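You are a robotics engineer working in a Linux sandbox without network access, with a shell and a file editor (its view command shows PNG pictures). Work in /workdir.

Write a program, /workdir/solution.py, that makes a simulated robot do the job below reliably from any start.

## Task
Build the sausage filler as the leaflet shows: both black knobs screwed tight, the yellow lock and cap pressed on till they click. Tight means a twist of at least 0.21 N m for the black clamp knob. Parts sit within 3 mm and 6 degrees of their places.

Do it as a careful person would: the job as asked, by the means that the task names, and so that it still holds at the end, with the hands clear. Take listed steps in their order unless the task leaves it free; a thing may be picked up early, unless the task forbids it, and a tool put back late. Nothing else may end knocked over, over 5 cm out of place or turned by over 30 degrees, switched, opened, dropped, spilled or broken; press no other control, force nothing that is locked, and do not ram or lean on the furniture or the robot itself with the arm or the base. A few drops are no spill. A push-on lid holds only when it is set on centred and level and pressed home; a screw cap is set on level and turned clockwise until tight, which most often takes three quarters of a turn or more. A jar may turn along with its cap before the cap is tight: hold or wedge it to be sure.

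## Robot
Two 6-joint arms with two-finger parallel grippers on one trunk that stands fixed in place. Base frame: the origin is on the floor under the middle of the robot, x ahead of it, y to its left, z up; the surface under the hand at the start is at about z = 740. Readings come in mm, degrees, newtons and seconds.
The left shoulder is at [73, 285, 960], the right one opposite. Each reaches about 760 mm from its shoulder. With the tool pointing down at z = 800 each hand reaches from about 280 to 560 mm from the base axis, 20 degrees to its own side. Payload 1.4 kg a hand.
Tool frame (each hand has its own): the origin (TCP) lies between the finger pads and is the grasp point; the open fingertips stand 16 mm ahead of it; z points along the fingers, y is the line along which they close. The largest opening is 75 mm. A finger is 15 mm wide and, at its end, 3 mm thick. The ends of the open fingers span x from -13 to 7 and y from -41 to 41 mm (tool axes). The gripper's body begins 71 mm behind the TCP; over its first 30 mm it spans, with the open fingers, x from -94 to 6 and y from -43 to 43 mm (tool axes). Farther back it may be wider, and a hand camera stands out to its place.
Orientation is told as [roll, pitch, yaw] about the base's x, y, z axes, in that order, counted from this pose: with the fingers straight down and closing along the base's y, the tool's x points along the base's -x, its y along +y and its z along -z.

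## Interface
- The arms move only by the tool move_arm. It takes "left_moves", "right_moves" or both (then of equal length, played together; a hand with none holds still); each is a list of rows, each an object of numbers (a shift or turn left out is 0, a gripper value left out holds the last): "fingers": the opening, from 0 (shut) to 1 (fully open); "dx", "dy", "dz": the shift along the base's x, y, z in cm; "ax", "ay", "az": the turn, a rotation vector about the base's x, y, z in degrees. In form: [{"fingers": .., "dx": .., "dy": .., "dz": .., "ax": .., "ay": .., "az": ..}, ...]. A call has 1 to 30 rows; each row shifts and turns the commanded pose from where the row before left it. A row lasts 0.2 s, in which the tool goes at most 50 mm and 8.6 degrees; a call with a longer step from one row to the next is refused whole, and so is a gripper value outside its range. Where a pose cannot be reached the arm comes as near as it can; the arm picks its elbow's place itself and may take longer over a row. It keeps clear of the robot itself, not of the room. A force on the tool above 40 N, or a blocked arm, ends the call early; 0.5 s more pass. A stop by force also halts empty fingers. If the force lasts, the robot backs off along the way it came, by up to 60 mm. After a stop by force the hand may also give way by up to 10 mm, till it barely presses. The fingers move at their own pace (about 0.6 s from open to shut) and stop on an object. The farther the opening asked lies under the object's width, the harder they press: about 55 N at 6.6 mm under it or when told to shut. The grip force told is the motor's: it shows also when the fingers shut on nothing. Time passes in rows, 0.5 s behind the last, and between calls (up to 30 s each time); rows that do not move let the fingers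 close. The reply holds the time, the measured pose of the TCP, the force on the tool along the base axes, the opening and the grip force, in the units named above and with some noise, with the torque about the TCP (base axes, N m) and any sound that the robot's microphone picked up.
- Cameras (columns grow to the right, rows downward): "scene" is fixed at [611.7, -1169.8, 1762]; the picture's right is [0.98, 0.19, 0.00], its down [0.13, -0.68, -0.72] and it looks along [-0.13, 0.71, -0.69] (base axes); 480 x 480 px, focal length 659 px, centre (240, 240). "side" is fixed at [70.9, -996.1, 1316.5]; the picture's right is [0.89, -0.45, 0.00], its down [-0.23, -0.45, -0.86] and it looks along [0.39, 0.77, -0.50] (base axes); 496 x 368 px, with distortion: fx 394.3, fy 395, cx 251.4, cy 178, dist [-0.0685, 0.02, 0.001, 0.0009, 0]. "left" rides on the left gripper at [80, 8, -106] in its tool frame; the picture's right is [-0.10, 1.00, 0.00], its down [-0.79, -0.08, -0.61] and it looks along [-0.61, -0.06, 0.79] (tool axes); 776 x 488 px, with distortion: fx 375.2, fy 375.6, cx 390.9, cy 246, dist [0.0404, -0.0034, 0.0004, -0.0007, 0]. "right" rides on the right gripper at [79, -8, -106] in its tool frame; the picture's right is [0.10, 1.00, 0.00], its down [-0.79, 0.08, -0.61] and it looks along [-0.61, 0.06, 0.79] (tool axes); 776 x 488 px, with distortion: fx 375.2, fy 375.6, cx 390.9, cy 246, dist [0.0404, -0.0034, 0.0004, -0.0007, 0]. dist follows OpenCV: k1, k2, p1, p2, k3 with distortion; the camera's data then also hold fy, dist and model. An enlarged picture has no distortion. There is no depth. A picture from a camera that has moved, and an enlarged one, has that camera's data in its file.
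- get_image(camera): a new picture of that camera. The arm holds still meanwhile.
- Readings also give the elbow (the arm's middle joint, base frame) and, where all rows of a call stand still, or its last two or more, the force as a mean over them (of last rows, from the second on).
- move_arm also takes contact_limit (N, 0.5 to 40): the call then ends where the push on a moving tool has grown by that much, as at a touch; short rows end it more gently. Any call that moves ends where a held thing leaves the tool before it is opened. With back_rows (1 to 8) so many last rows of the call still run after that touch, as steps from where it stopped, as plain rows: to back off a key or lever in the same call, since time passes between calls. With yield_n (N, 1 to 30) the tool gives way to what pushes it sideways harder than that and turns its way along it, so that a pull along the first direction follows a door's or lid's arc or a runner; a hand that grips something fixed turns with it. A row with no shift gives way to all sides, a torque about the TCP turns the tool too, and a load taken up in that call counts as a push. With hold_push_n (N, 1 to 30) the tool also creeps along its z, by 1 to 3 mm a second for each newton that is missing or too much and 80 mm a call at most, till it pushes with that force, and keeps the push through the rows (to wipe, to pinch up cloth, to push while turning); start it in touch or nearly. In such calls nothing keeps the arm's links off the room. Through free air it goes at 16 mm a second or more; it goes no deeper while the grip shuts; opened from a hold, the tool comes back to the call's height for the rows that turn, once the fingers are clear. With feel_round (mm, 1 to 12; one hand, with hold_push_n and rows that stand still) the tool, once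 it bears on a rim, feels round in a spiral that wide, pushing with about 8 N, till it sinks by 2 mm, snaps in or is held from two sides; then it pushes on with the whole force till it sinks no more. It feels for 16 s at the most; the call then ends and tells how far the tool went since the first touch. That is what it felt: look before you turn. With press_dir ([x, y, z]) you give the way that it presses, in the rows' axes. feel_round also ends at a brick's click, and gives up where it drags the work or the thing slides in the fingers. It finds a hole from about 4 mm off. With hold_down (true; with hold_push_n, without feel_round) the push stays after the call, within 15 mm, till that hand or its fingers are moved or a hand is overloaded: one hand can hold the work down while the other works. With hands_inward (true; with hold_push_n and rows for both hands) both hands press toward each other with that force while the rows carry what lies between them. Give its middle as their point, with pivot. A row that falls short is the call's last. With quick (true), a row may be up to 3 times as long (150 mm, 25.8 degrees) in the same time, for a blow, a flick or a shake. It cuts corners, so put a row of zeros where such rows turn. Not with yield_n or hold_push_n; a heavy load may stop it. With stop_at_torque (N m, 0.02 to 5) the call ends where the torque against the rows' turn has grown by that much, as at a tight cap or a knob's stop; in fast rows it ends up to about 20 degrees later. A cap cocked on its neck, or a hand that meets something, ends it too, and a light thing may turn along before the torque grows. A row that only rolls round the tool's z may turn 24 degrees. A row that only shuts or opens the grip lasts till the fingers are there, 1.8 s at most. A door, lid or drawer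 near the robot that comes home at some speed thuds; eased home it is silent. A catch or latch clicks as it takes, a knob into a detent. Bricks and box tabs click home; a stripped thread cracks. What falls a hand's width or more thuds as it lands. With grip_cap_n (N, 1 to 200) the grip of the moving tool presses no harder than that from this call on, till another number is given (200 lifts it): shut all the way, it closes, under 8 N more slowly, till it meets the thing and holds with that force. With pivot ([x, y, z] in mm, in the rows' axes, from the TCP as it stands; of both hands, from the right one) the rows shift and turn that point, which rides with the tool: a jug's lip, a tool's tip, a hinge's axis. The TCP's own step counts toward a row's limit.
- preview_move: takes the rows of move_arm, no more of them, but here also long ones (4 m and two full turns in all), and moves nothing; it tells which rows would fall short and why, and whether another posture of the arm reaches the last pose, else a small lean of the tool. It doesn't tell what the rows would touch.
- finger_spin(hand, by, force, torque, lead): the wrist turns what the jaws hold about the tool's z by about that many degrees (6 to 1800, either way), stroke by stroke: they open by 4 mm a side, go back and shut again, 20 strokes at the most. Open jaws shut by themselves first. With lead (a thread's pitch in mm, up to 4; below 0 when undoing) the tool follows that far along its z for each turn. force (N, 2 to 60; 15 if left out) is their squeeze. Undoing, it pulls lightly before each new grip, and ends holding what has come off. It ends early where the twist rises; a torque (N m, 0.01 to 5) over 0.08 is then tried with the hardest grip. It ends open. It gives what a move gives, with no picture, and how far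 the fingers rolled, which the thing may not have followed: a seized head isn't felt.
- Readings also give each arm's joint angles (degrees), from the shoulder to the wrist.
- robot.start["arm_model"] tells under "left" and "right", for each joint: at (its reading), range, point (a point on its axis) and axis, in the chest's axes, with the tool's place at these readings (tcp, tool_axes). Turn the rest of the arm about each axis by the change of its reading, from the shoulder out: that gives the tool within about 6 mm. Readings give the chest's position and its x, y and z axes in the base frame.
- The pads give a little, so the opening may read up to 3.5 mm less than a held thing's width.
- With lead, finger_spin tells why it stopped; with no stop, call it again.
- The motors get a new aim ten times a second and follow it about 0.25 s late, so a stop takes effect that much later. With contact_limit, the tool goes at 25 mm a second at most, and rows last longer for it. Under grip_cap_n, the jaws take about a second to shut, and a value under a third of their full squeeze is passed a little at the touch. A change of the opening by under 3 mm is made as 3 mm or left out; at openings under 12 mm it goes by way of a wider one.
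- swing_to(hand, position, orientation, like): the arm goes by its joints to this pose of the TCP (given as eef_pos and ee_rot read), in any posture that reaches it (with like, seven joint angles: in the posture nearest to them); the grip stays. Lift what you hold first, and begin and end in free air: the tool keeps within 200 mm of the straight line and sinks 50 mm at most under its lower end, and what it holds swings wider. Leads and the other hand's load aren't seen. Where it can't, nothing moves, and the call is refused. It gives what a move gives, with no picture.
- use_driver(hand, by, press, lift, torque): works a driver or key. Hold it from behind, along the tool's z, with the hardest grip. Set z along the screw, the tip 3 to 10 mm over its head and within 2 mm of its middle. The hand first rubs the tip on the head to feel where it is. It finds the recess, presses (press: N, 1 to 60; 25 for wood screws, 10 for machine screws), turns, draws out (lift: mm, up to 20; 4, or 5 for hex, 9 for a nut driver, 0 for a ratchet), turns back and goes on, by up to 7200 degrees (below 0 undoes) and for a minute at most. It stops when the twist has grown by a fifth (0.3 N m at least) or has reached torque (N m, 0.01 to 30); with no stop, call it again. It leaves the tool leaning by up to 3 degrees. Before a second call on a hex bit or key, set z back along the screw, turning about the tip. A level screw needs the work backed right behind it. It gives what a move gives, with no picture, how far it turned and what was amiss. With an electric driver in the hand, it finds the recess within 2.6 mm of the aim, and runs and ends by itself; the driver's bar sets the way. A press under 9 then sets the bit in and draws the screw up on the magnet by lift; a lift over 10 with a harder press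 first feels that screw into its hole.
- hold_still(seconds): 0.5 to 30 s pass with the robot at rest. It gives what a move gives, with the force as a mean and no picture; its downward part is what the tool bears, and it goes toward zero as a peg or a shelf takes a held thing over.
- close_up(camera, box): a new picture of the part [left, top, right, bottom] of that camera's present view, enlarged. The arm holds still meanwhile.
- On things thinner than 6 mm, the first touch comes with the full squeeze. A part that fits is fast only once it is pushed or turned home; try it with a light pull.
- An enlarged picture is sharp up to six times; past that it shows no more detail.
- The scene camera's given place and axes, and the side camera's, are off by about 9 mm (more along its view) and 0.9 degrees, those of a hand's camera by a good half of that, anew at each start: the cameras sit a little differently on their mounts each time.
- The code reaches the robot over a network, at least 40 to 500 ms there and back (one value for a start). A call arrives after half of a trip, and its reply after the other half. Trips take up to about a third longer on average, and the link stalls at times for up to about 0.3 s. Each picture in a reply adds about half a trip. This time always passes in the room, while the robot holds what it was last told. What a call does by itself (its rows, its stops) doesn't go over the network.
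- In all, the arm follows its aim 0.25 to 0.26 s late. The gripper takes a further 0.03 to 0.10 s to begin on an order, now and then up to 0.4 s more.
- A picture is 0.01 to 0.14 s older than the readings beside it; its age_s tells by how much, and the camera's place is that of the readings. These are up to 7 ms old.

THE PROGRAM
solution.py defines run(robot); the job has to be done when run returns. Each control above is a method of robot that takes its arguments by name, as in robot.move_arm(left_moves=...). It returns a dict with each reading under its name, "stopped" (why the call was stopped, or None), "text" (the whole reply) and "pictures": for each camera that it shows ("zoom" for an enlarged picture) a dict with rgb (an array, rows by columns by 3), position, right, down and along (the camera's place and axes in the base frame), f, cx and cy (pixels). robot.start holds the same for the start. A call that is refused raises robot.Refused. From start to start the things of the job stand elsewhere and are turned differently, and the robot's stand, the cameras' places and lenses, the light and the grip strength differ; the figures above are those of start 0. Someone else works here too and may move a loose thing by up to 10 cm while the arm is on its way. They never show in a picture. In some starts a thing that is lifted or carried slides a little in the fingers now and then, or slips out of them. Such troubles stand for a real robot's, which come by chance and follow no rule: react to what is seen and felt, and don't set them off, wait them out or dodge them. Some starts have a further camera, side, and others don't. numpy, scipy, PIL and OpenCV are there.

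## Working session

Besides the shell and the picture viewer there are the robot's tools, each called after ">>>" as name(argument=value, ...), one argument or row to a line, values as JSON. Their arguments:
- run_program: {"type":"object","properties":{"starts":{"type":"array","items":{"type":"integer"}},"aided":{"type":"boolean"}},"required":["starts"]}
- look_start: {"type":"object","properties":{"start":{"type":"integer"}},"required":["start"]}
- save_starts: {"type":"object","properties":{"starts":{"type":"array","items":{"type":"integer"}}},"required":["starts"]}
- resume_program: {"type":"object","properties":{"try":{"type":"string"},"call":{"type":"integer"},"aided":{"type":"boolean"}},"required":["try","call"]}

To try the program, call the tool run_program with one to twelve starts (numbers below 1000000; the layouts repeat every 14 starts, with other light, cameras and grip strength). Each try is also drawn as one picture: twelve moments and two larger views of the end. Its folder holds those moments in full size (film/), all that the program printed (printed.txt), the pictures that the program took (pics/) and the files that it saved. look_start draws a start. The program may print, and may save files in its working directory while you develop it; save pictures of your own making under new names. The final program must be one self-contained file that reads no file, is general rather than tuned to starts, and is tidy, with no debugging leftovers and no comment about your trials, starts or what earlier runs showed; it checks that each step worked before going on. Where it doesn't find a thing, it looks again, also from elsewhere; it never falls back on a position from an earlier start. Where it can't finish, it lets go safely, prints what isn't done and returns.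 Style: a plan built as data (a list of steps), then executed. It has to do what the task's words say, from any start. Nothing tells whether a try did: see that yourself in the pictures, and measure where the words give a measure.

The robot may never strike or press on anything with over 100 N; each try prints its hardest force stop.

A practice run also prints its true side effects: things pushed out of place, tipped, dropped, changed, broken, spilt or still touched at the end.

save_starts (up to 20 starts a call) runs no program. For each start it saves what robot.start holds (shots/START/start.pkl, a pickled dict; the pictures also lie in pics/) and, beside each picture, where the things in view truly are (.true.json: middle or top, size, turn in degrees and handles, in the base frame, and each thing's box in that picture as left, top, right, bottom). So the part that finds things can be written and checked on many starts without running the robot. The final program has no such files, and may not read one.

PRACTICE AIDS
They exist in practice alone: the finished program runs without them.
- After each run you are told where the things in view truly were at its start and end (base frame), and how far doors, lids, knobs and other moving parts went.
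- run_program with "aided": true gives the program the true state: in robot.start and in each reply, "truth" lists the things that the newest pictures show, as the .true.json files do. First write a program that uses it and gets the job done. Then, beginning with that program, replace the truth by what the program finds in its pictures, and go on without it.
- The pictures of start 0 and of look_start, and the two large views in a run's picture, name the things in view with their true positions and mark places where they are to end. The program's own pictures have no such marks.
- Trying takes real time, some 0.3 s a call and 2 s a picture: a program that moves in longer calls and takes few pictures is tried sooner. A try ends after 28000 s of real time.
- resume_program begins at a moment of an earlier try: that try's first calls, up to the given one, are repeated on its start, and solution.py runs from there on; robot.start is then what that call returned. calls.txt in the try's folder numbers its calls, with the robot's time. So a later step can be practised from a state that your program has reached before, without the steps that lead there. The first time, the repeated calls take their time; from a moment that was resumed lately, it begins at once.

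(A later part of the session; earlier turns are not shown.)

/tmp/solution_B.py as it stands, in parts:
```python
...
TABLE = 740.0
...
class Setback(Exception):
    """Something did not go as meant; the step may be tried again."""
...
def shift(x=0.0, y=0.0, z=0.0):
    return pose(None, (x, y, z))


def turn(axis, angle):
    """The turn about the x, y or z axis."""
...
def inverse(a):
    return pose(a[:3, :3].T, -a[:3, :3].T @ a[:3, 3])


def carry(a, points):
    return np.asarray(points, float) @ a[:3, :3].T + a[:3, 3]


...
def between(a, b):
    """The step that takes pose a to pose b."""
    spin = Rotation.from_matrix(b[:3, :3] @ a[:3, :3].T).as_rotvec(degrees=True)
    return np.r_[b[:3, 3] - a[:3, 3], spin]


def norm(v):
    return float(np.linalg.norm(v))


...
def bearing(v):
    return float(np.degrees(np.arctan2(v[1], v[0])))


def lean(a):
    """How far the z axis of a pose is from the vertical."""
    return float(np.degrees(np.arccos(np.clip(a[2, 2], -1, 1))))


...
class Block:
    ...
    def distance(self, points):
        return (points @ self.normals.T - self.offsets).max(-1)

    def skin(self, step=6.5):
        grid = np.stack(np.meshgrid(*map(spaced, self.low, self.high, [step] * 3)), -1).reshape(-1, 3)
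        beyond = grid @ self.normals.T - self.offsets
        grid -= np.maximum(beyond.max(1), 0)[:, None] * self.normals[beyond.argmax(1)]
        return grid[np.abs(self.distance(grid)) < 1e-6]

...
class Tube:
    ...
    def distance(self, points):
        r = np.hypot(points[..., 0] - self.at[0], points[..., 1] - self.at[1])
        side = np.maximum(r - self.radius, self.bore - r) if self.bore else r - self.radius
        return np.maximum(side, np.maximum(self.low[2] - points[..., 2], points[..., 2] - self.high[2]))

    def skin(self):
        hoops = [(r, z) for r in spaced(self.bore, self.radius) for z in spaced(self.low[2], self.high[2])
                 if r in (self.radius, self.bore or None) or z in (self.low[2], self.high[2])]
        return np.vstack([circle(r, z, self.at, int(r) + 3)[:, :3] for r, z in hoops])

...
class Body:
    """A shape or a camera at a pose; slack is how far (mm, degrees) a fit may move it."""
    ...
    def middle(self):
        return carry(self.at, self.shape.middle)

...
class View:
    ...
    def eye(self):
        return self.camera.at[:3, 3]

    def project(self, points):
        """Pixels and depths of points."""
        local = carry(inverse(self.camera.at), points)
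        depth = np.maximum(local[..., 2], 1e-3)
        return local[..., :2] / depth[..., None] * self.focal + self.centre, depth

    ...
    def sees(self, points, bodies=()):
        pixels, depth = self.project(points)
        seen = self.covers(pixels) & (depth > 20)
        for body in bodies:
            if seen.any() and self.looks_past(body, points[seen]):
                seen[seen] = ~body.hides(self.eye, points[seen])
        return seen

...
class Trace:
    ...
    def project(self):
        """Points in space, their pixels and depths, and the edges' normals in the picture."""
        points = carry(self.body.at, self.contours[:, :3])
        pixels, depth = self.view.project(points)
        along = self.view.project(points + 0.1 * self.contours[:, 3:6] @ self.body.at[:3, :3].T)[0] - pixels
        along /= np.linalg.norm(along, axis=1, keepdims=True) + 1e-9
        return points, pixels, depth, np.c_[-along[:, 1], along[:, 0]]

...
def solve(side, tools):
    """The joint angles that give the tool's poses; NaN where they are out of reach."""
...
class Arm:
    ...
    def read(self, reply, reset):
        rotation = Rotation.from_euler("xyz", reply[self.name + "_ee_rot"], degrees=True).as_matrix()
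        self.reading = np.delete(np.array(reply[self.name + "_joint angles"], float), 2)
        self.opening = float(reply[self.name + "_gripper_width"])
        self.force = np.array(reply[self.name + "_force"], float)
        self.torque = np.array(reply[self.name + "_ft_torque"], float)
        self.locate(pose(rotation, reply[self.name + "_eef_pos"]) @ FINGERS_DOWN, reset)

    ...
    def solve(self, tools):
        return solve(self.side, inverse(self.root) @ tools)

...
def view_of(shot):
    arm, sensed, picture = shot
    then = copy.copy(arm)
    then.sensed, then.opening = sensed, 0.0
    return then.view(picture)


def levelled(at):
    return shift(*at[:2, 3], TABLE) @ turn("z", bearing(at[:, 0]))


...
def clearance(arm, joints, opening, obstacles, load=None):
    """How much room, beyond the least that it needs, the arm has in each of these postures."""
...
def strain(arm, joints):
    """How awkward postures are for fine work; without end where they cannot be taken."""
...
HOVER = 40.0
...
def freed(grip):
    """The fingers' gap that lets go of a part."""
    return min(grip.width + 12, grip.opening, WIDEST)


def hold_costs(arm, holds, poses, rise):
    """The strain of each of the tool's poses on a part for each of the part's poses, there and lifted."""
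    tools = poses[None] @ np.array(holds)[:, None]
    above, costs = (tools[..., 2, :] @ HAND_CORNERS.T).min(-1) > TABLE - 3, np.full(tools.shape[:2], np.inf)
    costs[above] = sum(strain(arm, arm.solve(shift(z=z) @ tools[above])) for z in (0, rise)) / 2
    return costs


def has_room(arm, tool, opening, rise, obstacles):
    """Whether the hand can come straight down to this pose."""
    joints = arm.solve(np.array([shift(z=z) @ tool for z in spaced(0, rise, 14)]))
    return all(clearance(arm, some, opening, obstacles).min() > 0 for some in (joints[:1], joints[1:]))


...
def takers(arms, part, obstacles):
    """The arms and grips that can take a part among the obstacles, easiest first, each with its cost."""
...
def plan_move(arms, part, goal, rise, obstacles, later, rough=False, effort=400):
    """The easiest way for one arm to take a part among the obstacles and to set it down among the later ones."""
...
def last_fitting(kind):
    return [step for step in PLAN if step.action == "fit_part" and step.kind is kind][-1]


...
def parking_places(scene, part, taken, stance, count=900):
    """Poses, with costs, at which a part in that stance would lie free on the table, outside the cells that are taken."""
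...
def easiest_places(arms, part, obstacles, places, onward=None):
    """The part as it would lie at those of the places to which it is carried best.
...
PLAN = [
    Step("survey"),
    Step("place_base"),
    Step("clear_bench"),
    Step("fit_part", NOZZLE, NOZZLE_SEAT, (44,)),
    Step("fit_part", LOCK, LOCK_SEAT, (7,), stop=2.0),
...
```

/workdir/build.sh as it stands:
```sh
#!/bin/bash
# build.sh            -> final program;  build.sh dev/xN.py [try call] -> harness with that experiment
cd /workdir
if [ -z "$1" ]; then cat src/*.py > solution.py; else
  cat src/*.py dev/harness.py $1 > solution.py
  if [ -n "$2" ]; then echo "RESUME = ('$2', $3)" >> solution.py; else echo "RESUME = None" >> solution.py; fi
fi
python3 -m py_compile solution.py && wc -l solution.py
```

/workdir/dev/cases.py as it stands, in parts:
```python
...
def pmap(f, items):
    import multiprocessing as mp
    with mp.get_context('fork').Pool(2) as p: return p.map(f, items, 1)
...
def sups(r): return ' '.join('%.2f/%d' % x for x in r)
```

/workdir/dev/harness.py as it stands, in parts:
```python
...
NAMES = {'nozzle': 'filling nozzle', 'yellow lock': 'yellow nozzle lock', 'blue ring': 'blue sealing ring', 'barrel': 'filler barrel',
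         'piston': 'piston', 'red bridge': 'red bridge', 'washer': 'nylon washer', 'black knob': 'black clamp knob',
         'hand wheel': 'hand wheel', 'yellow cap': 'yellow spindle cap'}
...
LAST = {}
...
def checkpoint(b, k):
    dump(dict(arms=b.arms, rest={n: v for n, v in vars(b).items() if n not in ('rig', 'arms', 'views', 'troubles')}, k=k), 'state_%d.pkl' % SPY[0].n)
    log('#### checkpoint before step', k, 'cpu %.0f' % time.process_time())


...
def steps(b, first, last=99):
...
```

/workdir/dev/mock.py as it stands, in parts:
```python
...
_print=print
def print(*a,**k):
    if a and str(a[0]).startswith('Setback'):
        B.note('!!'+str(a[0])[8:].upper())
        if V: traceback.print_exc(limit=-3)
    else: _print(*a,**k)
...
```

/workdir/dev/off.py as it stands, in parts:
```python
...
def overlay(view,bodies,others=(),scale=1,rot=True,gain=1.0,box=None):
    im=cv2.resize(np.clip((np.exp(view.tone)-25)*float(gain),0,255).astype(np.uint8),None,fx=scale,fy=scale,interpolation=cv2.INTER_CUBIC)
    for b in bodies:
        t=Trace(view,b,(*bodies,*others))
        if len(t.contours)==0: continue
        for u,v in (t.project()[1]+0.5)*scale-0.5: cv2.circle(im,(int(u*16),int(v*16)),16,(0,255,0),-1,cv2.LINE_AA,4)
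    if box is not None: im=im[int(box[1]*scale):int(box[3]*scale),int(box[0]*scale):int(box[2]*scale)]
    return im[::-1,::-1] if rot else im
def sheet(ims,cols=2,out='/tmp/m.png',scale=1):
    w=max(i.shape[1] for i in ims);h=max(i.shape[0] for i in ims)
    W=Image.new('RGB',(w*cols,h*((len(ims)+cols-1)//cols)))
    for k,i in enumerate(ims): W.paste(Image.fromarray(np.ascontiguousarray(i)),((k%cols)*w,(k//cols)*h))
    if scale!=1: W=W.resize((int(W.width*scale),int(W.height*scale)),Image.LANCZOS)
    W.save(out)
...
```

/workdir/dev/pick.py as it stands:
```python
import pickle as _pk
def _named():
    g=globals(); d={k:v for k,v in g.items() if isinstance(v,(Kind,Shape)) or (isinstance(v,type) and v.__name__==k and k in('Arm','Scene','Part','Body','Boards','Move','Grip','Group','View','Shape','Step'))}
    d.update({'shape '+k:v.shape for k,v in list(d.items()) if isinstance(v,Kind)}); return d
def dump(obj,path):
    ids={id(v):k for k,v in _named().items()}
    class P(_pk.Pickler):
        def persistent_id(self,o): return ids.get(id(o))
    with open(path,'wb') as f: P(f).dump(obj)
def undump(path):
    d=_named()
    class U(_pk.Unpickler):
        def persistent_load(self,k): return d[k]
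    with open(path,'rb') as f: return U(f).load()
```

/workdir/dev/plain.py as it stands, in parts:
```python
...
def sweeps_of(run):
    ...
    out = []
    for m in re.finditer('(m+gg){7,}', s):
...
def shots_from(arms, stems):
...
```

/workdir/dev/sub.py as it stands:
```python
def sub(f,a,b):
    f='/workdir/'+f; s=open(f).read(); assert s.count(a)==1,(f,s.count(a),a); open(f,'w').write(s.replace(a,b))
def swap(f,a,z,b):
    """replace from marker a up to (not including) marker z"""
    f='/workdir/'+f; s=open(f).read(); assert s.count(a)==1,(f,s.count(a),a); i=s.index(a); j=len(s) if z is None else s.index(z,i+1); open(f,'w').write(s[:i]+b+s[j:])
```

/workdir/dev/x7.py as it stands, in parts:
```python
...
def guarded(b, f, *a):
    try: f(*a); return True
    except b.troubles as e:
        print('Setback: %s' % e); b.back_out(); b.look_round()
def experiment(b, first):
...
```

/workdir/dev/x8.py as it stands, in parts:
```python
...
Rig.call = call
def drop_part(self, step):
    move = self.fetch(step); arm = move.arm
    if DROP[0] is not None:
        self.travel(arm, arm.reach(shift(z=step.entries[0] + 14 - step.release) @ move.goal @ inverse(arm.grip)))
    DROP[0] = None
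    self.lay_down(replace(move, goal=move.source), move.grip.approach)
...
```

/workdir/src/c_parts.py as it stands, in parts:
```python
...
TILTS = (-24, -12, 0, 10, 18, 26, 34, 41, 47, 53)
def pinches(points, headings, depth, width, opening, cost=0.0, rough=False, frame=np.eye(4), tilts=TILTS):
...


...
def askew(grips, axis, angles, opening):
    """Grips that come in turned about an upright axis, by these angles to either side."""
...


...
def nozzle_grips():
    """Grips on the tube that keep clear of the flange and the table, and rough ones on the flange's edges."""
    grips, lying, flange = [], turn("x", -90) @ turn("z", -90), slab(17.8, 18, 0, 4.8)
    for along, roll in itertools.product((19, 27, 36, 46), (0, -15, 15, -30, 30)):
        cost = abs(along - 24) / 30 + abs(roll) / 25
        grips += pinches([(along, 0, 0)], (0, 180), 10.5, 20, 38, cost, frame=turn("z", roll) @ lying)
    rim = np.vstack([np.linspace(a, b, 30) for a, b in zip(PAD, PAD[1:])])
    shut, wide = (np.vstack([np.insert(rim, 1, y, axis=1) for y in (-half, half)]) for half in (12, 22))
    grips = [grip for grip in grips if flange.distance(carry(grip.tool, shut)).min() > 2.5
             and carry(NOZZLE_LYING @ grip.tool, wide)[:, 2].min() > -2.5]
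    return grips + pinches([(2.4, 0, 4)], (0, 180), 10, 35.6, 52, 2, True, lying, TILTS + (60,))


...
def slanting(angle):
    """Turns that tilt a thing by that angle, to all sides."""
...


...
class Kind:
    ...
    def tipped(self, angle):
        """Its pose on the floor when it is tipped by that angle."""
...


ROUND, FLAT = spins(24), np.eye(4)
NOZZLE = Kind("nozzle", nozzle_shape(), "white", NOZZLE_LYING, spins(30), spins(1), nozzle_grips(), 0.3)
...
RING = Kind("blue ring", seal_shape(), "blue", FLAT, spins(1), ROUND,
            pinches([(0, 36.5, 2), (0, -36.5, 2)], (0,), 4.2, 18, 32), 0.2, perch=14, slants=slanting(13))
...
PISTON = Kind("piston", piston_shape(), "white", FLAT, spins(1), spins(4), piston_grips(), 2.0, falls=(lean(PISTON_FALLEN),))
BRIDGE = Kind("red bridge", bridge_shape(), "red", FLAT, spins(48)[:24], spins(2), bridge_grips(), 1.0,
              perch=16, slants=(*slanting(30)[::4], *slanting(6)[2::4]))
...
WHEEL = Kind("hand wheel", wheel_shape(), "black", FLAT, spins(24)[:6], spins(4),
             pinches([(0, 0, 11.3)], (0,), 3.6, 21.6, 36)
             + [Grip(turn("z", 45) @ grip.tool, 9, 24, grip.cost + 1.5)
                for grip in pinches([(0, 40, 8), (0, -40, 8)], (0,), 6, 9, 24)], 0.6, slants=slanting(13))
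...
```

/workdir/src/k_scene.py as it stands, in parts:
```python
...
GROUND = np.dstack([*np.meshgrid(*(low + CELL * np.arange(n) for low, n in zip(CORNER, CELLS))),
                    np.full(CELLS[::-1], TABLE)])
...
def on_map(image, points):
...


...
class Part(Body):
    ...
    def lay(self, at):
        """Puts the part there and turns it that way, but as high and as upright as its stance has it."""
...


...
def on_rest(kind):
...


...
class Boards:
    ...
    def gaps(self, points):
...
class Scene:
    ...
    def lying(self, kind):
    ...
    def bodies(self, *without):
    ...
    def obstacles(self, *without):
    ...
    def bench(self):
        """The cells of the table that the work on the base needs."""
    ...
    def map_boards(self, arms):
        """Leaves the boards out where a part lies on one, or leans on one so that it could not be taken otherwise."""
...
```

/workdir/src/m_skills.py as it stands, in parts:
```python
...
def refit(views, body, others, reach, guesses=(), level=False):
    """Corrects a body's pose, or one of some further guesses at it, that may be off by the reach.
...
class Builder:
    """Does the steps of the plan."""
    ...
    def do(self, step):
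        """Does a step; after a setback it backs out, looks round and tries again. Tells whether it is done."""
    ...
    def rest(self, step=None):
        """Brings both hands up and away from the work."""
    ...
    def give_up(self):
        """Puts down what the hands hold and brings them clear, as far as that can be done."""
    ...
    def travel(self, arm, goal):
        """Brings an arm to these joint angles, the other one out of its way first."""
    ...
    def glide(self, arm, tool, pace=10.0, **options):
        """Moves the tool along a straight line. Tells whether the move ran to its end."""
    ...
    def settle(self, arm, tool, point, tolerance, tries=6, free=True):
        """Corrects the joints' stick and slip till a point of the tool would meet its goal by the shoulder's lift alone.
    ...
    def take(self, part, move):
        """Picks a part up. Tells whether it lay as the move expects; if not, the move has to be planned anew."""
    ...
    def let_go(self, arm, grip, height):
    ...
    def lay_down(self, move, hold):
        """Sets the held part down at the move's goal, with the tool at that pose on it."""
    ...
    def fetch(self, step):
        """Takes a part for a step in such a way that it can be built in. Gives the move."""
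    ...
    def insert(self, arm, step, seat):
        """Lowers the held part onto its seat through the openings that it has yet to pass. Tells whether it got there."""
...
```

```bash
cd /workdir && export OMP_NUM_THREADS=1 OPENBLAS_NUM_THREADS=1 && cat > /tmp/r3.py <<'E'
exec(open('/workdir/dev/plain.py').read())
run='/workdir/runs/054_start70'; sw=dict(sweeps_of(run))
arms,S=undump('/tmp/prop_1195.pkl'); shots=shots_from(arms,sw[1197]); views=[view_of(s) for s in shots]; ims=[]
for kind in (RING,BRIDGE):
    p=S.lying(kind)[0]; V=sorted((v for v in views if v.sees(p.skin[:100],S.bodies(p)).mean()>.6),key=lambda v:norm(v.eye-p.middle))[:4]
    for v in V:
        b=Body(p.shape,p.at,(5,5,5,6,6,8)); r=refit([v],b,S.bodies(p),12,p.at@slanting(7)[::2]); print(kind.name,'d %.0f'%norm(v.eye-p.middle),sups([r]),'lean %.0f'%lean(b.at),b.middle,'low %.1f'%(b.skin[:,2].min()-TABLE))
        px=v.project(p.middle)[0].astype(int); im=np.pad(overlay(v,[b],S.bodies(p),1,False),((130,130),(130,130),(0,0)))[px[1]+10:px[1]+250,px[0]+10:px[0]+250]; ims.append(cv2.resize(im,(320,320),interpolation=cv2.INTER_CUBIC)[::-1,::-1])
sheet(ims,4)
p=S.lying(BRIDGE)[0]; print('rest',S.rests[BRIDGE].middle,bearing(S.rests[BRIDGE].at[:,0]),'leaflet gap',S.leaflet.distance(p.skin).min())
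for a in arms:
    a.opening=0
    C=hold_costs(a,[g.approach for g in BRIDGE.grips],p.at@BRIDGE.symmetry,HOVER); ok=np.argwhere(np.isfinite(C)); print(a.name,len(ok),'of',C.size)
    from collections import Counter; why=Counter()
    for i,k in ok:
        g=BRIDGE.grips[i]; src=p.at@BRIDGE.symmetry[k]
        why[(g.rough,g.skew is not None,tuple(n for n,o in (('table',None),('self',p),('leaf',S.leaflet),('rest',S.rests[BRIDGE]),('boards',S.boards),*((q.kind.name,q) for q in S.loose if q is not p)) if (not has_room(a,src@g.approach,g.opening,HOVER,[o] if o else [])) and (o is None or has_room(a,src@g.approach,g.opening,HOVER,[]))))]+=1
    for k,v in why.items(): print('  ',k,v)
E
python3 /tmp/r3.py
```

```text
blue ring d 362 0.77/157 lean 19 [430.9 247.2 751.4] low -4.4
blue ring d 477 0.74/147 lean 18 [427.2 244.5 750.8] low -4.9
blue ring d 612 0.84/194 lean 18 [433.2 243.5 753.3] low -2.1
blue ring d 614 0.82/213 lean 15 [439.1 243.7 752.4] low -0.7
red bridge d 418 0.88/196 lean 20 [ 631.3 -400.1  752.6] low 0.6
red bridge d 494 0.87/204 lean 21 [ 628.9 -398.3  754.2] low 1.0
red bridge d 650 0.88/182 lean 22 [ 626.6 -392.   752.5] low -0.9
red bridge d 816 0.75/197 lean 21 [ 624.8 -391.9  744.9] low -8.5
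rest [ 582.2 -397.1  747.9] 101.16660972399039 leaflet gap 17.660543860374865
left 0 of 240
right 1 of 240
   (False, True, ('table',)) 1
```

View /tmp/m.png

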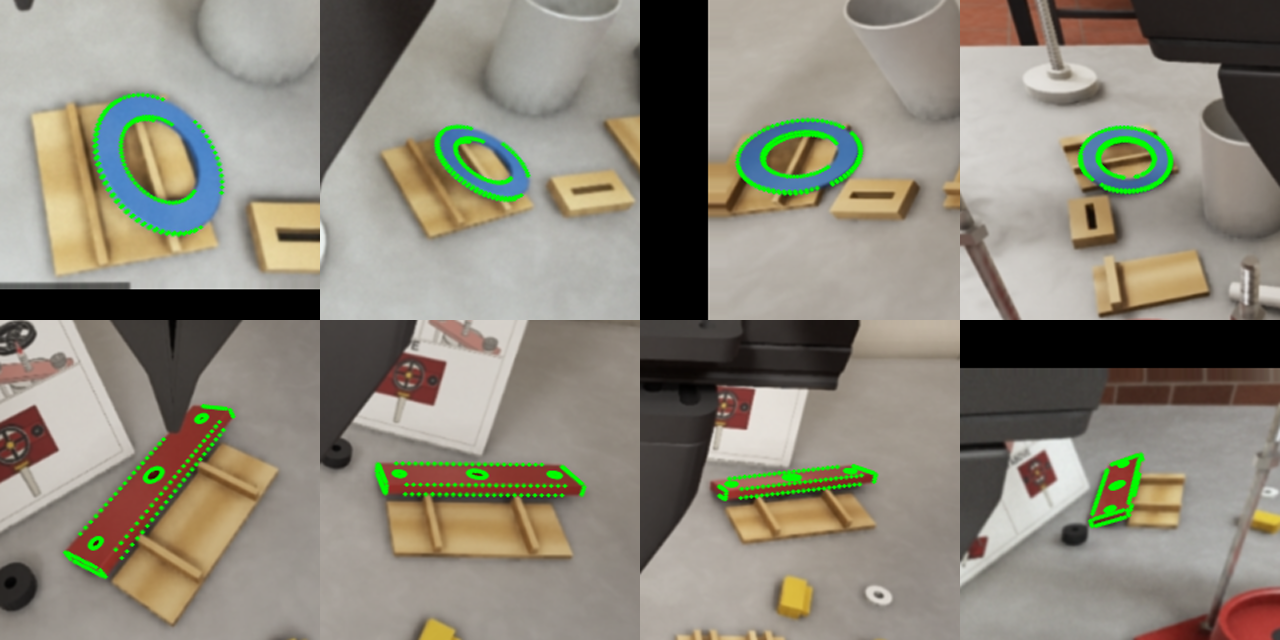

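```bash
cd /workdir && export OMP_NUM_THREADS=1 OPENBLAS_NUM_THREADS=1 && cat > /tmp/r4.py <<'E'
exec(open('/workdir/dev/cases.py').read())
def scene(st):
    arms,S=undump(f'/workdir/dev/scene{st}.pkl')
    for p in S.parts: p.place=p.seat=None; p.stance=on_rest(p.kind)[0]; p.shape=p.kind.shape; p.lay(p.at)
    S.wood=S.boards.away<0; S.map_boards(arms); S.planned=None
    for a in arms: a.held=None; a.opening=0
    return arms,S
G=BRIDGE.grips; fine=[g for g in G if not g.rough]; shallow=[g for g in G if g.rough and g.skew is None]; lean10=[g for g in G if g.rough and g.skew is not None]
more=askew(shallow,FLAT,(14,28),70)
N=NOZZLE.grips; lying=turn("x",-90)@turn("z",-90)
base=[g for g in pinches([(46,0,0)],(0,180),8.5,20,38,4,True,lying,TILTS+(60,))]
nsk=askew(base,lying@shift(46),(18,36),62)
def can(arms,p,S,grips):
    old=p.kind.grips; p.kind.grips=grips
    try: return any(takers(arms,p,S.obstacles(*[q for q in S.loose if q is not p])))
    finally: p.kind.grips=old
def one(st):
    arms,S=scene(st); rng=np.random.default_rng(st); p=S.lying(BRIDGE)[0]; R=S.rests[BRIDGE].at; out=[]
    for side in (1,-1):
        for ang in (22,33):
            d=15.8/np.sin(np.radians(ang)); p.at=R@turn('z',90-90*side)@shift(rng.normal(0,8),28+d*np.cos(np.radians(ang)))@turn('x',-ang)@shift(0,-21.9)
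            out.append(''.join('.x'[can(arms,p,S,g)] for g in (fine,shallow,lean10,more)))
    p.at=R@shift(z=16); q=S.lying(NOZZLE)[0]; a0=q.at; res=np.zeros(3,int)
    for k in range(12):
        for _ in range(99):
            q.at=shift(*a0[:2,3]+rng.normal(0,30,2))@turn('z',rng.normal(0,25))@shift(*-a0[:2,3])@a0
            if on_map(S.room,q.skin).min()>2 and S.base.gaps(q.skin).min()>2: break
        res+=[1,can(arms,q,S,N),can(arms,q,S,N+nsk)]
    return '%2d %s nozzle %s'%(st,' '.join(out),res)
for r in pmap(one,range(14)): print(r)
arms,S=undump('/workdir/runs/054_start80/cases/'+sorted(f for f in os.listdir('/workdir/runs/054_start80/cases') if 'look_round.pkl' in f)[3])[:2]; q=S.lying(NOZZLE)[0]; q.shape=NOZZLE.shape; print(q.middle,can(arms,q,S,N),can(arms,q,S,base),can(arms,q,S,nsk))
E
time python3 /tmp/r4.py
```

```text
 0 .xxx .xx. .... .... nozzle [12 12 12]
 1 .xxx .xx. .... .... nozzle [12 12 12]
 2 .xxx .xx. ..xx .... nozzle [12 12 12]
 3 .xxx .xx. .... .... nozzle [12 12 12]
 4 .xxx .xx. .... .... nozzle [12 12 12]
 5 .xxx ..x. ...x .... nozzle [12 12 12]
 6 .xxx .xx. .... .... nozzle [12 12 12]
 7 .xx. .xx. .... .... nozzle [12 12 12]
 8 .xxx .xx. ...x .... nozzle [12 12 12]
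 9 .xxx .xx. .... .... nozzle [12 12 12]
10 .xxx .xx. .... .... nozzle [12  7 11]
11 .xxx .xx. ..xx .... nozzle [12 12 12]
12 .xxx .xx. .... .... nozzle [12  0  0]
13 .xxx .xx. .... .... nozzle [12 12 12]
[707.1  89.7 752.9] False False True
real	0m4.605s
user	0m8.000s
sys	0m0.075s
```

```bash
cd /workdir && export OMP_NUM_THREADS=1 OPENBLAS_NUM_THREADS=1 && python3 - <<'E'
exec(open('dev/sub.py').read())
sub('src/c_parts.py','''    """Grips on the tube that keep clear of the flange and the table, and rough ones on the flange's edges."""''','''    """Grips on the tube that keep clear of the flange and the table, and rough ones: askew, or on the flange's edges."""''')
sub('src/c_parts.py','''    return grips + pinches([(2.4, 0, 4)], (0, 180), 10, 35.6, 52, 2, True, lying, TILTS + (60,))''','''    grips += askew(pinches([(46, 0, 0)], (0, 180), 8.5, 20, 38, 6, True, lying, TILTS[6:] + (60,)), lying @ shift(46), (18, 36), 62)
    return grips + pinches([(2.4, 0, 4)], (0, 180), 10, 35.6, 52, 2, True, lying, TILTS + (60,))''')
E
grep -n "MOVED" runs/054_start76/log.txt | cut -c1-150 | tail -4; awk '$1>=552 && $1<=560' runs/054_start76/log.txt | grep -v "drive\|swing_to" | cut -c1-220; awk '$1>=140 && $1<=147' runs/054_start70/log.txt | grep -v "drive\|swing_to" | cut -c1-220;  awk '$1>=685 && $1<=697' runs/054_start76/log.txt | grep -v "drive\|swing_to" | cut -c1-220
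cat > dev/x9.py <<'E'
ATTEMPTS = 4
TARGET = [None]
def drop_part(self, step):
    move = self.fetch(step); arm = move.arm; part = arm.held
    if TARGET[0] is not None:
        offsets, top = TARGET[0]; TARGET[0] = None
        for xy in offsets(part, arm):
            at = part.at.copy(); at[:2, 3] = xy; at = shift(z=top + 3 - carry(at, part.shape.skin)[:, 2].min()) @ at
            tool = at @ inverse(arm.grip); q = arm.solve(np.array([tool, shift(z=40) @ tool]))
            if np.isfinite(strain(arm, q)).all() and clearance(arm, q, freed(move.grip), self.scene.obstacles(part), carry(arm.grip, part.shape.skin)).min() > -1:
                self.travel(arm, q[1]); self.glide(arm, tool, 6); self.settle(arm, tool, np.zeros(3), 2.2, 3); self.let_go(arm, move.grip, 60)
                raise Setback('the %s was propped' % part.kind.name)
        _print('no place to prop')
    _print('held', part.kind.name, 'from lean %.0f' % lean(move.source), 'rough' * move.grip.rough)
    self.lay_down(replace(move, goal=move.source), move.grip.approach) if lean(move.source @ inverse(part.kind.lying)) < 3 else home(self, move)
def home(b, move):
    part = move.arm.held; at = levelled(move.source); at[:3, 3] = HOMES[part.kind][:3, 3]
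    b.lay_down(replace(move, goal=at), move.grip.tool)
Builder.drop_part = drop_part
HOMES = {}
_look_round = Builder.look_round
def look_round(self):
    _look_round(self); kind = LAST.get('kind')
    if kind:
        T = [(t.get('tilt'), np.round(t['centre']).astype(int).tolist()) for t in SPY[0].truth or [] if t['name'] == NAMES[kind.name]]
        _print(' seen', [(round(lean(p.at)), p.middle.round().astype(int).tolist()) for p in self.scene.lying(kind)], 'true', T)
Builder.look_round = look_round
def trial(b, kind, target=None):
    LAST['kind'] = kind; TARGET[0] = target; step = last_fitting(kind); n = SPY[0].n
    PLAN.insert(PLAN.index(step), replace(step, action='drop_part')); mine = PLAN[PLAN.index(step) - 1]
    ok = b.do(mine); PLAN.remove(mine); TARGET[0] = None
    _print('=>', kind.name, 'OK' if ok else 'LOST', SPY[0].n - n)
    if not ok: b.give_up()
    checkpoint(b, 3)
def forced(b, part, stance, grips):
    """moves a part with one of these grips only"""
    S, kind = b.scene, part.kind; old = kind.grips
    for _ in range(4):
        kind.grips = grips
        try:
            obst = S.obstacles(); places = parking_places(S, part, S.bench(), stance)
            move = next(filter(None, (plan_move(b.arms, part, laid.at, HOVER, obst, S.obstacles(part), True) for laid in easiest_places(b.arms, part, obst, places))), None)
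        finally: kind.grips = old
        if not move: return _print('no forced move', kind.name)
        if b.take(part, move):
            b.lay_down(move, move.grip.tool); _print('forced', kind.name, 'skew %.0f' % (0 if move.grip.skew is None else norm(between(np.eye(4), move.grip.skew)[3:])), 'lean %.0f' % lean(part.at)); return True
def guarded(b, f, *a):
    try: return f(*a)
    except b.troubles as e:
        print('Setback: %s' % e); b.give_up(); b.look_round()
def experiment(b, first):
    if not steps(b, first, 3): return
    S = b.scene; rng = np.random.default_rng(int(abs(S.base.at[0, 3]) * 1000))
    for p in S.parts: HOMES[p.kind] = p.at
    def by_bridge(part, arm):
        R = S.rests[BRIDGE].at; side = np.sign((arm.shoulder - R[:3, 3]) @ R[:3, 1])
        return [carry(R, (rng.normal(0, 6), side * rng.uniform(34, 44), 0))[:2] for _ in range(9)]
    def by_ring(part, arm):
        return [S.rests[RING].at[:2, 3] + rng.uniform(35, 58) * turn('z', rng.uniform(0, 360))[:2, 0] for _ in range(30)]
    def by_wheel(part, arm):
        spots = GROUND[np.abs(S.boards.away - 16) < 4]
        return [s[:2] for s in rng.permutation(spots)[:300]]
    trial(b, BRIDGE, (by_bridge, TABLE + 16)); trial(b, RING, (by_ring, TABLE + 14)); trial(b, WHEEL, (by_wheel, TABLE + 18))
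    LAST['kind'] = NOZZLE
    skewed = lambda g: 0 if g.skew is None else norm(between(np.eye(4), g.skew)[3:])
    guarded(b, forced, b, S.lying(NOZZLE)[0], NOZZLE.lying, [g for g in NOZZLE.grips if skewed(g) > 30])
    LAST['kind'] = PISTON; fallen = PISTON.tipped(PISTON.falls[0])
    for _ in range(2):
        if S.lying(PISTON) and not S.lying(PISTON)[0].toppled:
            if not guarded(b, forced, b, S.lying(PISTON)[0], fallen, PISTON.grips): guarded(b, b.park, S.lying(PISTON)[0])
    for test in (lambda g: g.skew is None, lambda g: skewed(g) > 20):
        if S.lying(PISTON) and S.lying(PISTON)[0].toppled:
            guarded(b, forced, b, S.lying(PISTON)[0], fallen, [g for g in PISTON.grips if g.width == 15 and test(g)])
    trial(b, PISTON)
    b.rest()
E
./build.sh dev/x9.py; cat dev/mk.sh; (./dev/mk.sh -q 0 1 2 3 4 5 6 7 8 9 10 11 12 13 > /tmp/mk_new.txt 2>&1 &)
```

```text
71: 118  274.1     MOVED sausage filler base [548.0, -50.0, 841.0] [514.0, -64.0, 841.0]
73: 119  277.7     MOVED sausage filler base [514.0, -64.0, 841.0] [472.0, -72.0, 841.0]
75: 120  281.2     MOVED sausage filler base [472.0, -72.0, 841.0] [427.0, -101.0, 841.0]
405: 556 1083.1      MOVED yellow nozzle lock [423.0, 220.0, 746.0] [377.0, 145.0, 746.0]
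 552 1070.5   sight right yellow cap 16 -> True sup 0.59/114 err [ 2.2 -3.4  0.5] on base est [-205.4 -372.8    8.5] true [-205.8 -370.6    8. ] tilt 0.0/0 yaw -15.2/-138.0
 552 1070.5 #### checkpoint before step 3 cpu 131
 552 1070.5 do drop_part yellow lock
 552 1070.5  fetch drop_part yellow lock
 552 1070.5   uncover Kind(name='yellow lock', shape=<<run_path>.Shape object at 0
 552 1070.5   park yellow lock step=drop_part yellow lock
 552 1070.5    take yellow lock Move(left tilt 0->0 cost 2.4 rough)
 556 1083.1      MOVED yellow nozzle lock [423.0, 220.0, 746.0] [377.0, 145.0, 746.0]
 558 1084.0     sight left yellow lock 16 -> False sup 0.04/130 err [46.7 76.4  0.5] on base est [214.8 182.3   6.5] true [128.  158.3   6. ] tilt 90.0/90 yaw -127.6/-128.0
 558 1084.0  !!!! Setback: the yellow lock is not where it was. make_sure < take < park < fetch < drop_part < do
 558 1084.0  back_out
 142  326.7  =look_round -> None base err [ 2.1 -2.9  0.   0.   0.  -0.5] at [408.1 -77.9] yaw -39 lacks []
 142  326.7  #### after look washer [(0, array([ 455., -372.,  742.])), (0, array([ 321., -430.,  742.]))] true [(0, [453, -368, 742]), (0, [320, -426, 742])]
 142  326.7  fetch drop_part washer
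 142  326.7   uncover Kind(name='washer', shape=<<run_path>.Shape object at 0x7fe0
 142  326.7   take washer Move(right tilt 26->26 cost 1.6)
 146  337.3    sight right washer 16 -> False sup 0.04/101 err [-9.2 68.9 -0. ] on base est [ 219.7 -201.2    2. ] true [ 270.9 -252.7    2. ] tilt 0.0/0 yaw -15.0/54.0
 146  337.3  !!!! Setback: the washer is not where it was. make_sure < take < fetch < drop_part < do
 146  337.3  back_out
 685 1308.7  !!!! Setback: the piston was let slip from 37 mm. call < <genexpr> < send < follow < follow < rise < grasp < take < fetch < drop_part < do
 685 1308.7  back_out
 689 1317.9   lay_down Move(left tilt 34->34 cost 3.2) [ -1.1  -4.1 130.7]
 693 1326.3     glide left [551.1 324.5 907.7] free=False -> True miss [ 0.1  0.1 -1.7 -0.1  0.  -0.1] F [-2. -0.  5.]
 695 1329.9    let_go left . 40.00 -> None 
 696 1329.9    sight left piston 16 -> False sup 0.41/98 err [31.7 15.1  0.2] on base est [395.9 156.6  89.2] true [362.  164.7  89. ] tilt 0.0/0 yaw -43.9/-148.0
 696 1329.9  !!!! Setback: the piston is not where it was. make_sure < lay_down < back_out < do
 696 1329.9  back_out
3425 solution.py
#!/bin/bash
# mk.sh [-q] args...: mock on two cores
cd /workdir; export OMP_NUM_THREADS=1 OPENBLAS_NUM_THREADS=1; F=""; if [ "$1" = -q ]; then F=-q; shift; fi
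printf '%s\n' "$@" | xargs -P 2 -I{} python3 dev/mock.py $F {} 2>&1 | sort -n -s
```

>>> run_program(
  starts=[71,73,78,81],
  aided=true,
)

```text
start 71: the program ran to its end; ended at 1251 s after 619 calls; force stops 0; side effects: none; picture: runs/055_start71/film.png
truly, at the start (base frame, mm): sausage filler base middle [628.0, 18.0, 841.0], turned 117.0 degrees; filling nozzle middle [362.0, 250.0, 753.0], turned -151.0 degrees; blue sealing ring middle [472.0, 436.0, 756.0], turned -92.0 degrees; filler barrel middle [711.0, 269.0, 795.0], turned -87.0 degrees; piston middle [603.0, 468.0, 829.0], turned 171.0 degrees; red bridge middle [690.0, -201.0, 761.0], turned -94.0 degrees; nylon washer middle [390.0, -120.0, 742.0], turned 51.0 degrees; nylon washer middle [349.0, -279.0, 742.0], turned -119.0 degrees; hand wheel middle [462.0, -336.0, 747.0], turned -156.0 degrees; yellow nozzle lock middle [385.0, 143.0, 746.0], turned 2.0 degrees; black clamp knob middle [409.0, -39.0, 748.0], turned -16.0 degrees; black clamp knob middle [517.0, -130.0, 748.0], turned 10.0 degrees; yellow spindle cap middle [524.0, -224.0, 748.0], turned -111.0 degrees; washer rest middle [440.0, -140.0, 747.0], turned -90.0 degrees; nozzle rest middle [480.0, 220.0, 748.0], turned -90.0 degrees; lock rest middle [440.0, 310.0, 746.0], turned -90.0 degrees
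truly, at the end (base frame, mm): sausage filler base middle [389.0, 80.0, 841.0], turned 99.0 degrees; filling nozzle middle [401.0, 554.0, 753.0], turned -56.0 degrees; blue sealing ring middle [521.0, 416.0, 753.0], turned -89.0 degrees; filler barrel middle [711.0, 269.0, 795.0], turned -87.0 degrees; piston middle [560.0, 309.0, 829.0], turned 132.0 degrees; red bridge middle [582.0, -249.0, 745.0], turned -131.0 degrees; nylon washer middle [390.0, -120.0, 742.0], turned 51.0 degrees; nylon washer middle [349.0, -279.0, 742.0], turned -119.0 degrees; hand wheel middle [460.0, -333.0, 747.0], turned -163.0 degrees; yellow nozzle lock middle [360.0, 405.0, 746.0], turned 136.0 degrees; black clamp knob middle [350.0, -208.0, 748.0], turned -20.0 degrees; black clamp knob middle [517.0, -130.0, 748.0], turned 10.0 degrees; yellow spindle cap middle [524.0, -224.0, 748.0], turned -111.0 degrees; seal board middle [474.0, 430.0, 747.0], turned -91.0 degrees; lock rest middle [440.0, 310.0, 746.0], turned -90.0 degrees
167 the red bridge was propped.
 seen [(0, [651, -189, 761])] true [(8, [653, -187, 757])]
203 the red bridge is not where it was.
 seen [(0, [584, -248, 745])] true [(0, [583, -246, 745])]
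held red bridge from lean 0 
=> red bridge OK 111
276 the blue ring was propped.
 seen [(1, [523, 421, 758])] true [(12, [521, 416, 753])]
314 the blue ring is not where it was.
 seen [(1, [523, 421, 758])] true [(12, [521, 416, 753])]
350 the blue ring is not where it was.
 seen [(1, [523, 421, 758])] true [(12, [521, 416, 753])]
384 the blue ring is not where it was.
=> blue ring LOST 129
410 the hand wheel was propped.
 seen [(15, [400, -161, 757])] true [(13, [398, -163, 761])]
held hand wheel from lean 15 
458 the left hand cannot reach there.
469 the hand wheel is not where it was.
 seen [(14, [403, -168, 757])] true [(13, [404, -169, 757])]
held hand wheel from lean 14 
=> hand wheel OK 127
forced nozzle skew 36 lean 97
no forced move piston
no forced move piston
held piston from lean 0 
=> piston OK 24
calls 619 clock 1251 cpu 146

start 73: the program ran to its end; ended at 1532 s after 736 calls; force stops 0; side effects: none; picture: runs/055_start73/film.png
truly, at the start (base frame, mm): sausage filler base middle [385.0, -169.0, 841.0], turned -104.0 degrees; filling nozzle middle [314.0, 267.0, 753.0], turned -23.0 degrees; blue sealing ring middle [416.0, 243.0, 756.0], turned -92.0 degrees; filler barrel middle [506.0, 56.0, 795.0], turned -116.0 degrees; piston middle [601.0, -206.0, 829.0], turned -39.0 degrees; red bridge middle [531.0, -411.0, 761.0], turned -95.0 degrees; nylon washer middle [261.0, -321.0, 742.0], turned -47.0 degrees; nylon washer middle [352.0, -494.0, 742.0], turned -95.0 degrees; hand wheel middle [475.0, -564.0, 747.0], turned 86.0 degrees; yellow nozzle lock middle [644.0, 170.0, 746.0], turned -9.0 degrees; black clamp knob middle [257.0, -181.0, 748.0], turned -107.0 degrees; black clamp knob middle [636.0, -338.0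, 748.0], turned -21.0 degrees; yellow spindle cap middle [355.0, -419.0, 748.0], turned 120.0 degrees; washer rest middle [340.0, -340.0, 747.0], turned -90.0 degrees; lock rest middle [340.0, 110.0, 746.0], turned -90.0 degrees; nozzle rest middle [380.0, 20.0, 748.0], turned -90.0 degrees
truly, at the end (base frame, mm): sausage filler base middle [426.0, -145.0, 841.0], turned -92.0 degrees; filling nozzle middle [415.0, 408.0, 753.0], turned 119.0 degrees; blue sealing ring middle [418.0, 242.0, 756.0], turned -94.0 degrees; filler barrel middle [421.0, -356.0, 800.0], turned 169.0 degrees; piston middle [282.0, -585.0, 829.0], turned -93.0 degrees; red bridge middle [487.0, -402.0, 753.0], turned -95.0 degrees; nylon washer middle [261.0, -321.0, 742.0], turned -47.0 degrees; nylon washer middle [352.0, -494.0, 742.0], turned -95.0 degrees; hand wheel middle [443.0, -1.0, 751.0], turned 85.0 degrees; yellow nozzle lock middle [644.0, 170.0, 746.0], turned -9.0 degrees; black clamp knob middle [257.0, -181.0, 748.0], turned -107.0 degrees; black clamp knob middle [636.0, -338.0, 748.0], turned -21.0 degrees; yellow spindle cap middle [355.0, -419.0, 748.0], turned 120.0 degrees; washer rest middle [340.0, -340.0, 747.0], turned -90.0 degrees; seal board middle [421.0, 237.0, 747.0], turned -91.0 degrees; bridge rest middle [533.0, -411.0, 748.0], turned -94.0 degrees
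92 the red bridge was propped.
 seen [] true [(23, [486, -402, 753])]
 seen [] true [(23, [486, -402, 753])]
 seen [] true [(23, [486, -402, 753])]
 seen [] true [(23, [486, -402, 753])]
238 the red bridge is not to be seen.
 seen [] true [(23, [486, -402, 753])]
 seen [] true [(23, [486, -402, 753])]
 seen [] true [(23, [486, -402, 753])]
 seen [] true [(23, [486, -402, 753])]
377 the red bridge is not to be seen.
 seen [] true [(23, [486, -402, 753])]
 seen [] true [(23, [486, -402, 753])]
 seen [] true [(23, [486, -402, 753])]
492 the barrel is not where it was.
=> red bridge LOST 420
520 the blue ring was propped.
 seen [(1, [379, 253, 760])] true [(11, [377, 252, 753])]
held blue ring from lean 11 
=> blue ring OK 75
595 the hand wheel was propped.
 seen [(0, [444, -4, 747])] true [(6, [442, -5, 751])]
held hand wheel from lean 0 
=> hand wheel OK 72
forced nozzle skew 36 lean 97
no forced move piston
no forced move piston
held piston from lean 0 
=> piston OK 22
calls 736 clock 1532 cpu 349

start 78: the program ran to its end; ended at 1629 s after 822 calls; force stops 0; side effects: none; picture: runs/055_start78/film.png
truly, at the start (base frame, mm): sausage filler base middle [532.0, -52.0, 841.0], turned 114.0 degrees; filling nozzle middle [357.0, -88.0, 753.0], turned 135.0 degrees; blue sealing ring middle [363.0, 319.0, 756.0], turned -94.0 degrees; filler barrel middle [723.0, 117.0, 795.0], turned 129.0 degrees; piston middle [525.0, 323.0, 829.0], turned -74.0 degrees; red bridge middle [503.0, -338.0, 761.0], turned -93.0 degrees; nylon washer middle [280.0, -36.0, 742.0], turned -109.0 degrees; nylon washer middle [370.0, 3.0, 742.0], turned -152.0 degrees; hand wheel middle [300.0, -469.0, 747.0], turned -148.0 degrees; yellow nozzle lock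 middle [236.0, -105.0, 746.0], turned -86.0 degrees; black clamp knob middle [248.0, -207.0, 748.0], turned 2.0 degrees; black clamp knob middle [387.0, -373.0, 748.0], turned -171.0 degrees; yellow spindle cap middle [599.0, -259.0, 748.0], turned -20.0 degrees; nozzle rest middle [380.0, 120.0, 748.0], turned -90.0 degrees; washer rest middle [340.0, -240.0, 747.0], turned -90.0 degrees; lock rest middle [340.0, 210.0, 746.0], turned -90.0 degrees
truly, at the end (base frame, mm): sausage filler base middle [397.0, -80.0, 841.0], turned 33.0 degrees; filling nozzle middle [476.0, -550.0, 753.0], turned 74.0 degrees; blue sealing ring middle [361.0, 323.0, 756.0], turned -93.0 degrees; filler barrel middle [531.0, 338.0, 795.0], turned 147.0 degrees; piston middle [481.0, 199.0, 829.0], turned -100.0 degrees; red bridge middle [456.0, -321.0, 753.0], turned -94.0 degrees; nylon washer middle [249.0, 31.0, 742.0], turned -94.0 degrees; nylon washer middle [281.0, 79.0, 742.0], turned -150.0 degrees; hand wheel middle [299.0, -470.0, 747.0], turned -148.0 degrees; yellow nozzle lock middle [307.0, 516.0, 746.0], turned 78.0 degrees; black clamp knob middle [248.0, -207.0, 748.0], turned 2.0 degrees; black clamp knob middle [387.0, -373.0, 748.0], turned -171.0 degrees; yellow spindle cap middle [599.0, -259.0, 748.0], turned -20.0 degrees; seal board middle [363.0, 332.0, 747.0], turned -93.0 degrees; washer rest middle [340.0, -240.0, 747.0], turned -90.0 degrees; lock rest middle [340.0, 210.0, 746.0], turned -90.0 degrees
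161 the red bridge was propped.
 seen [] true [(23, [456, -321, 753])]
 seen [] true [(23, [456, -321, 753])]
 seen [] true [(23, [456, -321, 753])]
 seen [] true [(23, [456, -321, 753])]
312 the red bridge is not to be seen.
 seen [] true [(23, [456, -321, 753])]
 seen [] true [(23, [456, -321, 753])]
 seen [] true [(23, [456, -321, 753])]
 seen [] true [(23, [456, -321, 753])]
452 the red bridge is not to be seen.
 seen [] true [(23, [456, -321, 753])]
 seen [] true [(23, [456, -321, 753])]
 seen [] true [(23, [456, -321, 753])]
 seen [] true [(23, [456, -321, 753])]
595 the red bridge is not to be seen.
=> red bridge LOST 451
616 the blue ring was propped.
 seen [(15, [387, 359, 752])] true [(15, [388, 359, 754])]
held blue ring from lean 15 
=> blue ring OK 66
684 the hand wheel was propped.
 seen [(12, [295, -258, 757])] true [(11, [296, -257, 755])]
held hand wheel from lean 12 
=> hand wheel OK 69
forced nozzle skew 36 lean 97
no forced move piston
no forced move piston
held piston from lean 0 
=> piston OK 23
calls 822 clock 1629 cpu 339

start 81: the program ran to its end; ended at 920 s after 451 calls; force stops 0; side effects: none; picture: runs/055_start81/film.png
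truly, at the start (base frame, mm): sausage filler base middle [414.0, -232.0, 841.0], turned -88.0 degrees; filling nozzle middle [267.0, -185.0, 753.0], turned 42.0 degrees; blue sealing ring middle [415.0, 120.0, 756.0], turned -56.0 degrees; filler barrel middle [607.0, 8.0, 795.0], turned -25.0 degrees; piston middle [462.0, -57.0, 829.0], turned 9.0 degrees; red bridge middle [426.0, -445.0, 761.0], turned -114.0 degrees; nylon washer middle [534.0, -494.0, 742.0], turned 170.0 degrees; nylon washer middle [251.0, -303.0, 742.0], turned -11.0 degrees; hand wheel middle [494.0, -610.0, 747.0], turned -102.0 degrees; yellow nozzle lock middle [219.0, 112.0, 746.0], turned -56.0 degrees; black clamp knob middle [201.0, -453.0, 748.0], turned -109.0 degrees; black clamp knob middle [600.0, -172.0, 748.0], turned -68.0 degrees; yellow spindle cap middle [344.0, -391.0, 748.0], turned 19.0 degrees; washer rest middle [290.0, -390.0, 747.0], turned -90.0 degrees; bridge rest middle [426.0, -445.0, 748.0], turned -114.0 degrees; seal board middle [415.0, 120.0, 747.0], turned -56.0 degrees
truly, at the end (base frame, mm): sausage filler base middle [416.0, -217.0, 841.0], turned -93.0 degrees; filling nozzle middle [249.0, -78.0, 753.0], turned 16.0 degrees; blue sealing ring middle [416.0, 125.0, 756.0], turned -52.0 degrees; filler barrel middle [607.0, 8.0, 795.0], turned -25.0 degrees; piston middle [465.0, -11.0, 829.0], turned 18.0 degrees; red bridge middle [568.0, -212.0, 745.0], turned -95.0 degrees; nylon washer middle [534.0, -494.0, 742.0], turned 170.0 degrees; nylon washer middle [251.0, -303.0, 742.0], turned -11.0 degrees; hand wheel middle [519.0, -594.0, 747.0], turned -103.0 degrees; yellow nozzle lock middle [219.0, 112.0, 746.0], turned -56.0 degrees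; black clamp knob middle [201.0, -453.0, 748.0], turned -109.0 degrees; black clamp knob middle [283.0, -522.0, 748.0], turned -110.0 degrees; yellow spindle cap middle [344.0, -391.0, 748.0], turned 19.0 degrees; washer rest middle [290.0, -390.0, 747.0], turned -90.0 degrees; bridge rest middle [427.0, -445.0, 748.0], turned -113.0 degrees
128 the red bridge was propped.
 seen [(0, [377, -428, 745])] true [(0, [375, -424, 745])]
held red bridge from lean 0 
=> red bridge OK 87
220 the blue ring was propped.
 seen [(12, [466, 125, 752])] true [(11, [469, 122, 751])]
held blue ring from lean 12 
=> blue ring OK 70
281 the hand wheel has slipped from the fingers.
 seen [(0, [518, -596, 747])] true [(0, [516, -591, 747])]
held hand wheel from lean 0 
=> hand wheel OK 61
forced nozzle skew 36 lean 97
no forced move piston
no forced move piston
393 the piston has slipped from the fingers
 seen [(0, [462, -10, 829])] true [(0, [462, -10, 829])]
held piston from lean 0 
=> piston OK 26
calls 451 clock 920 cpu 93
```

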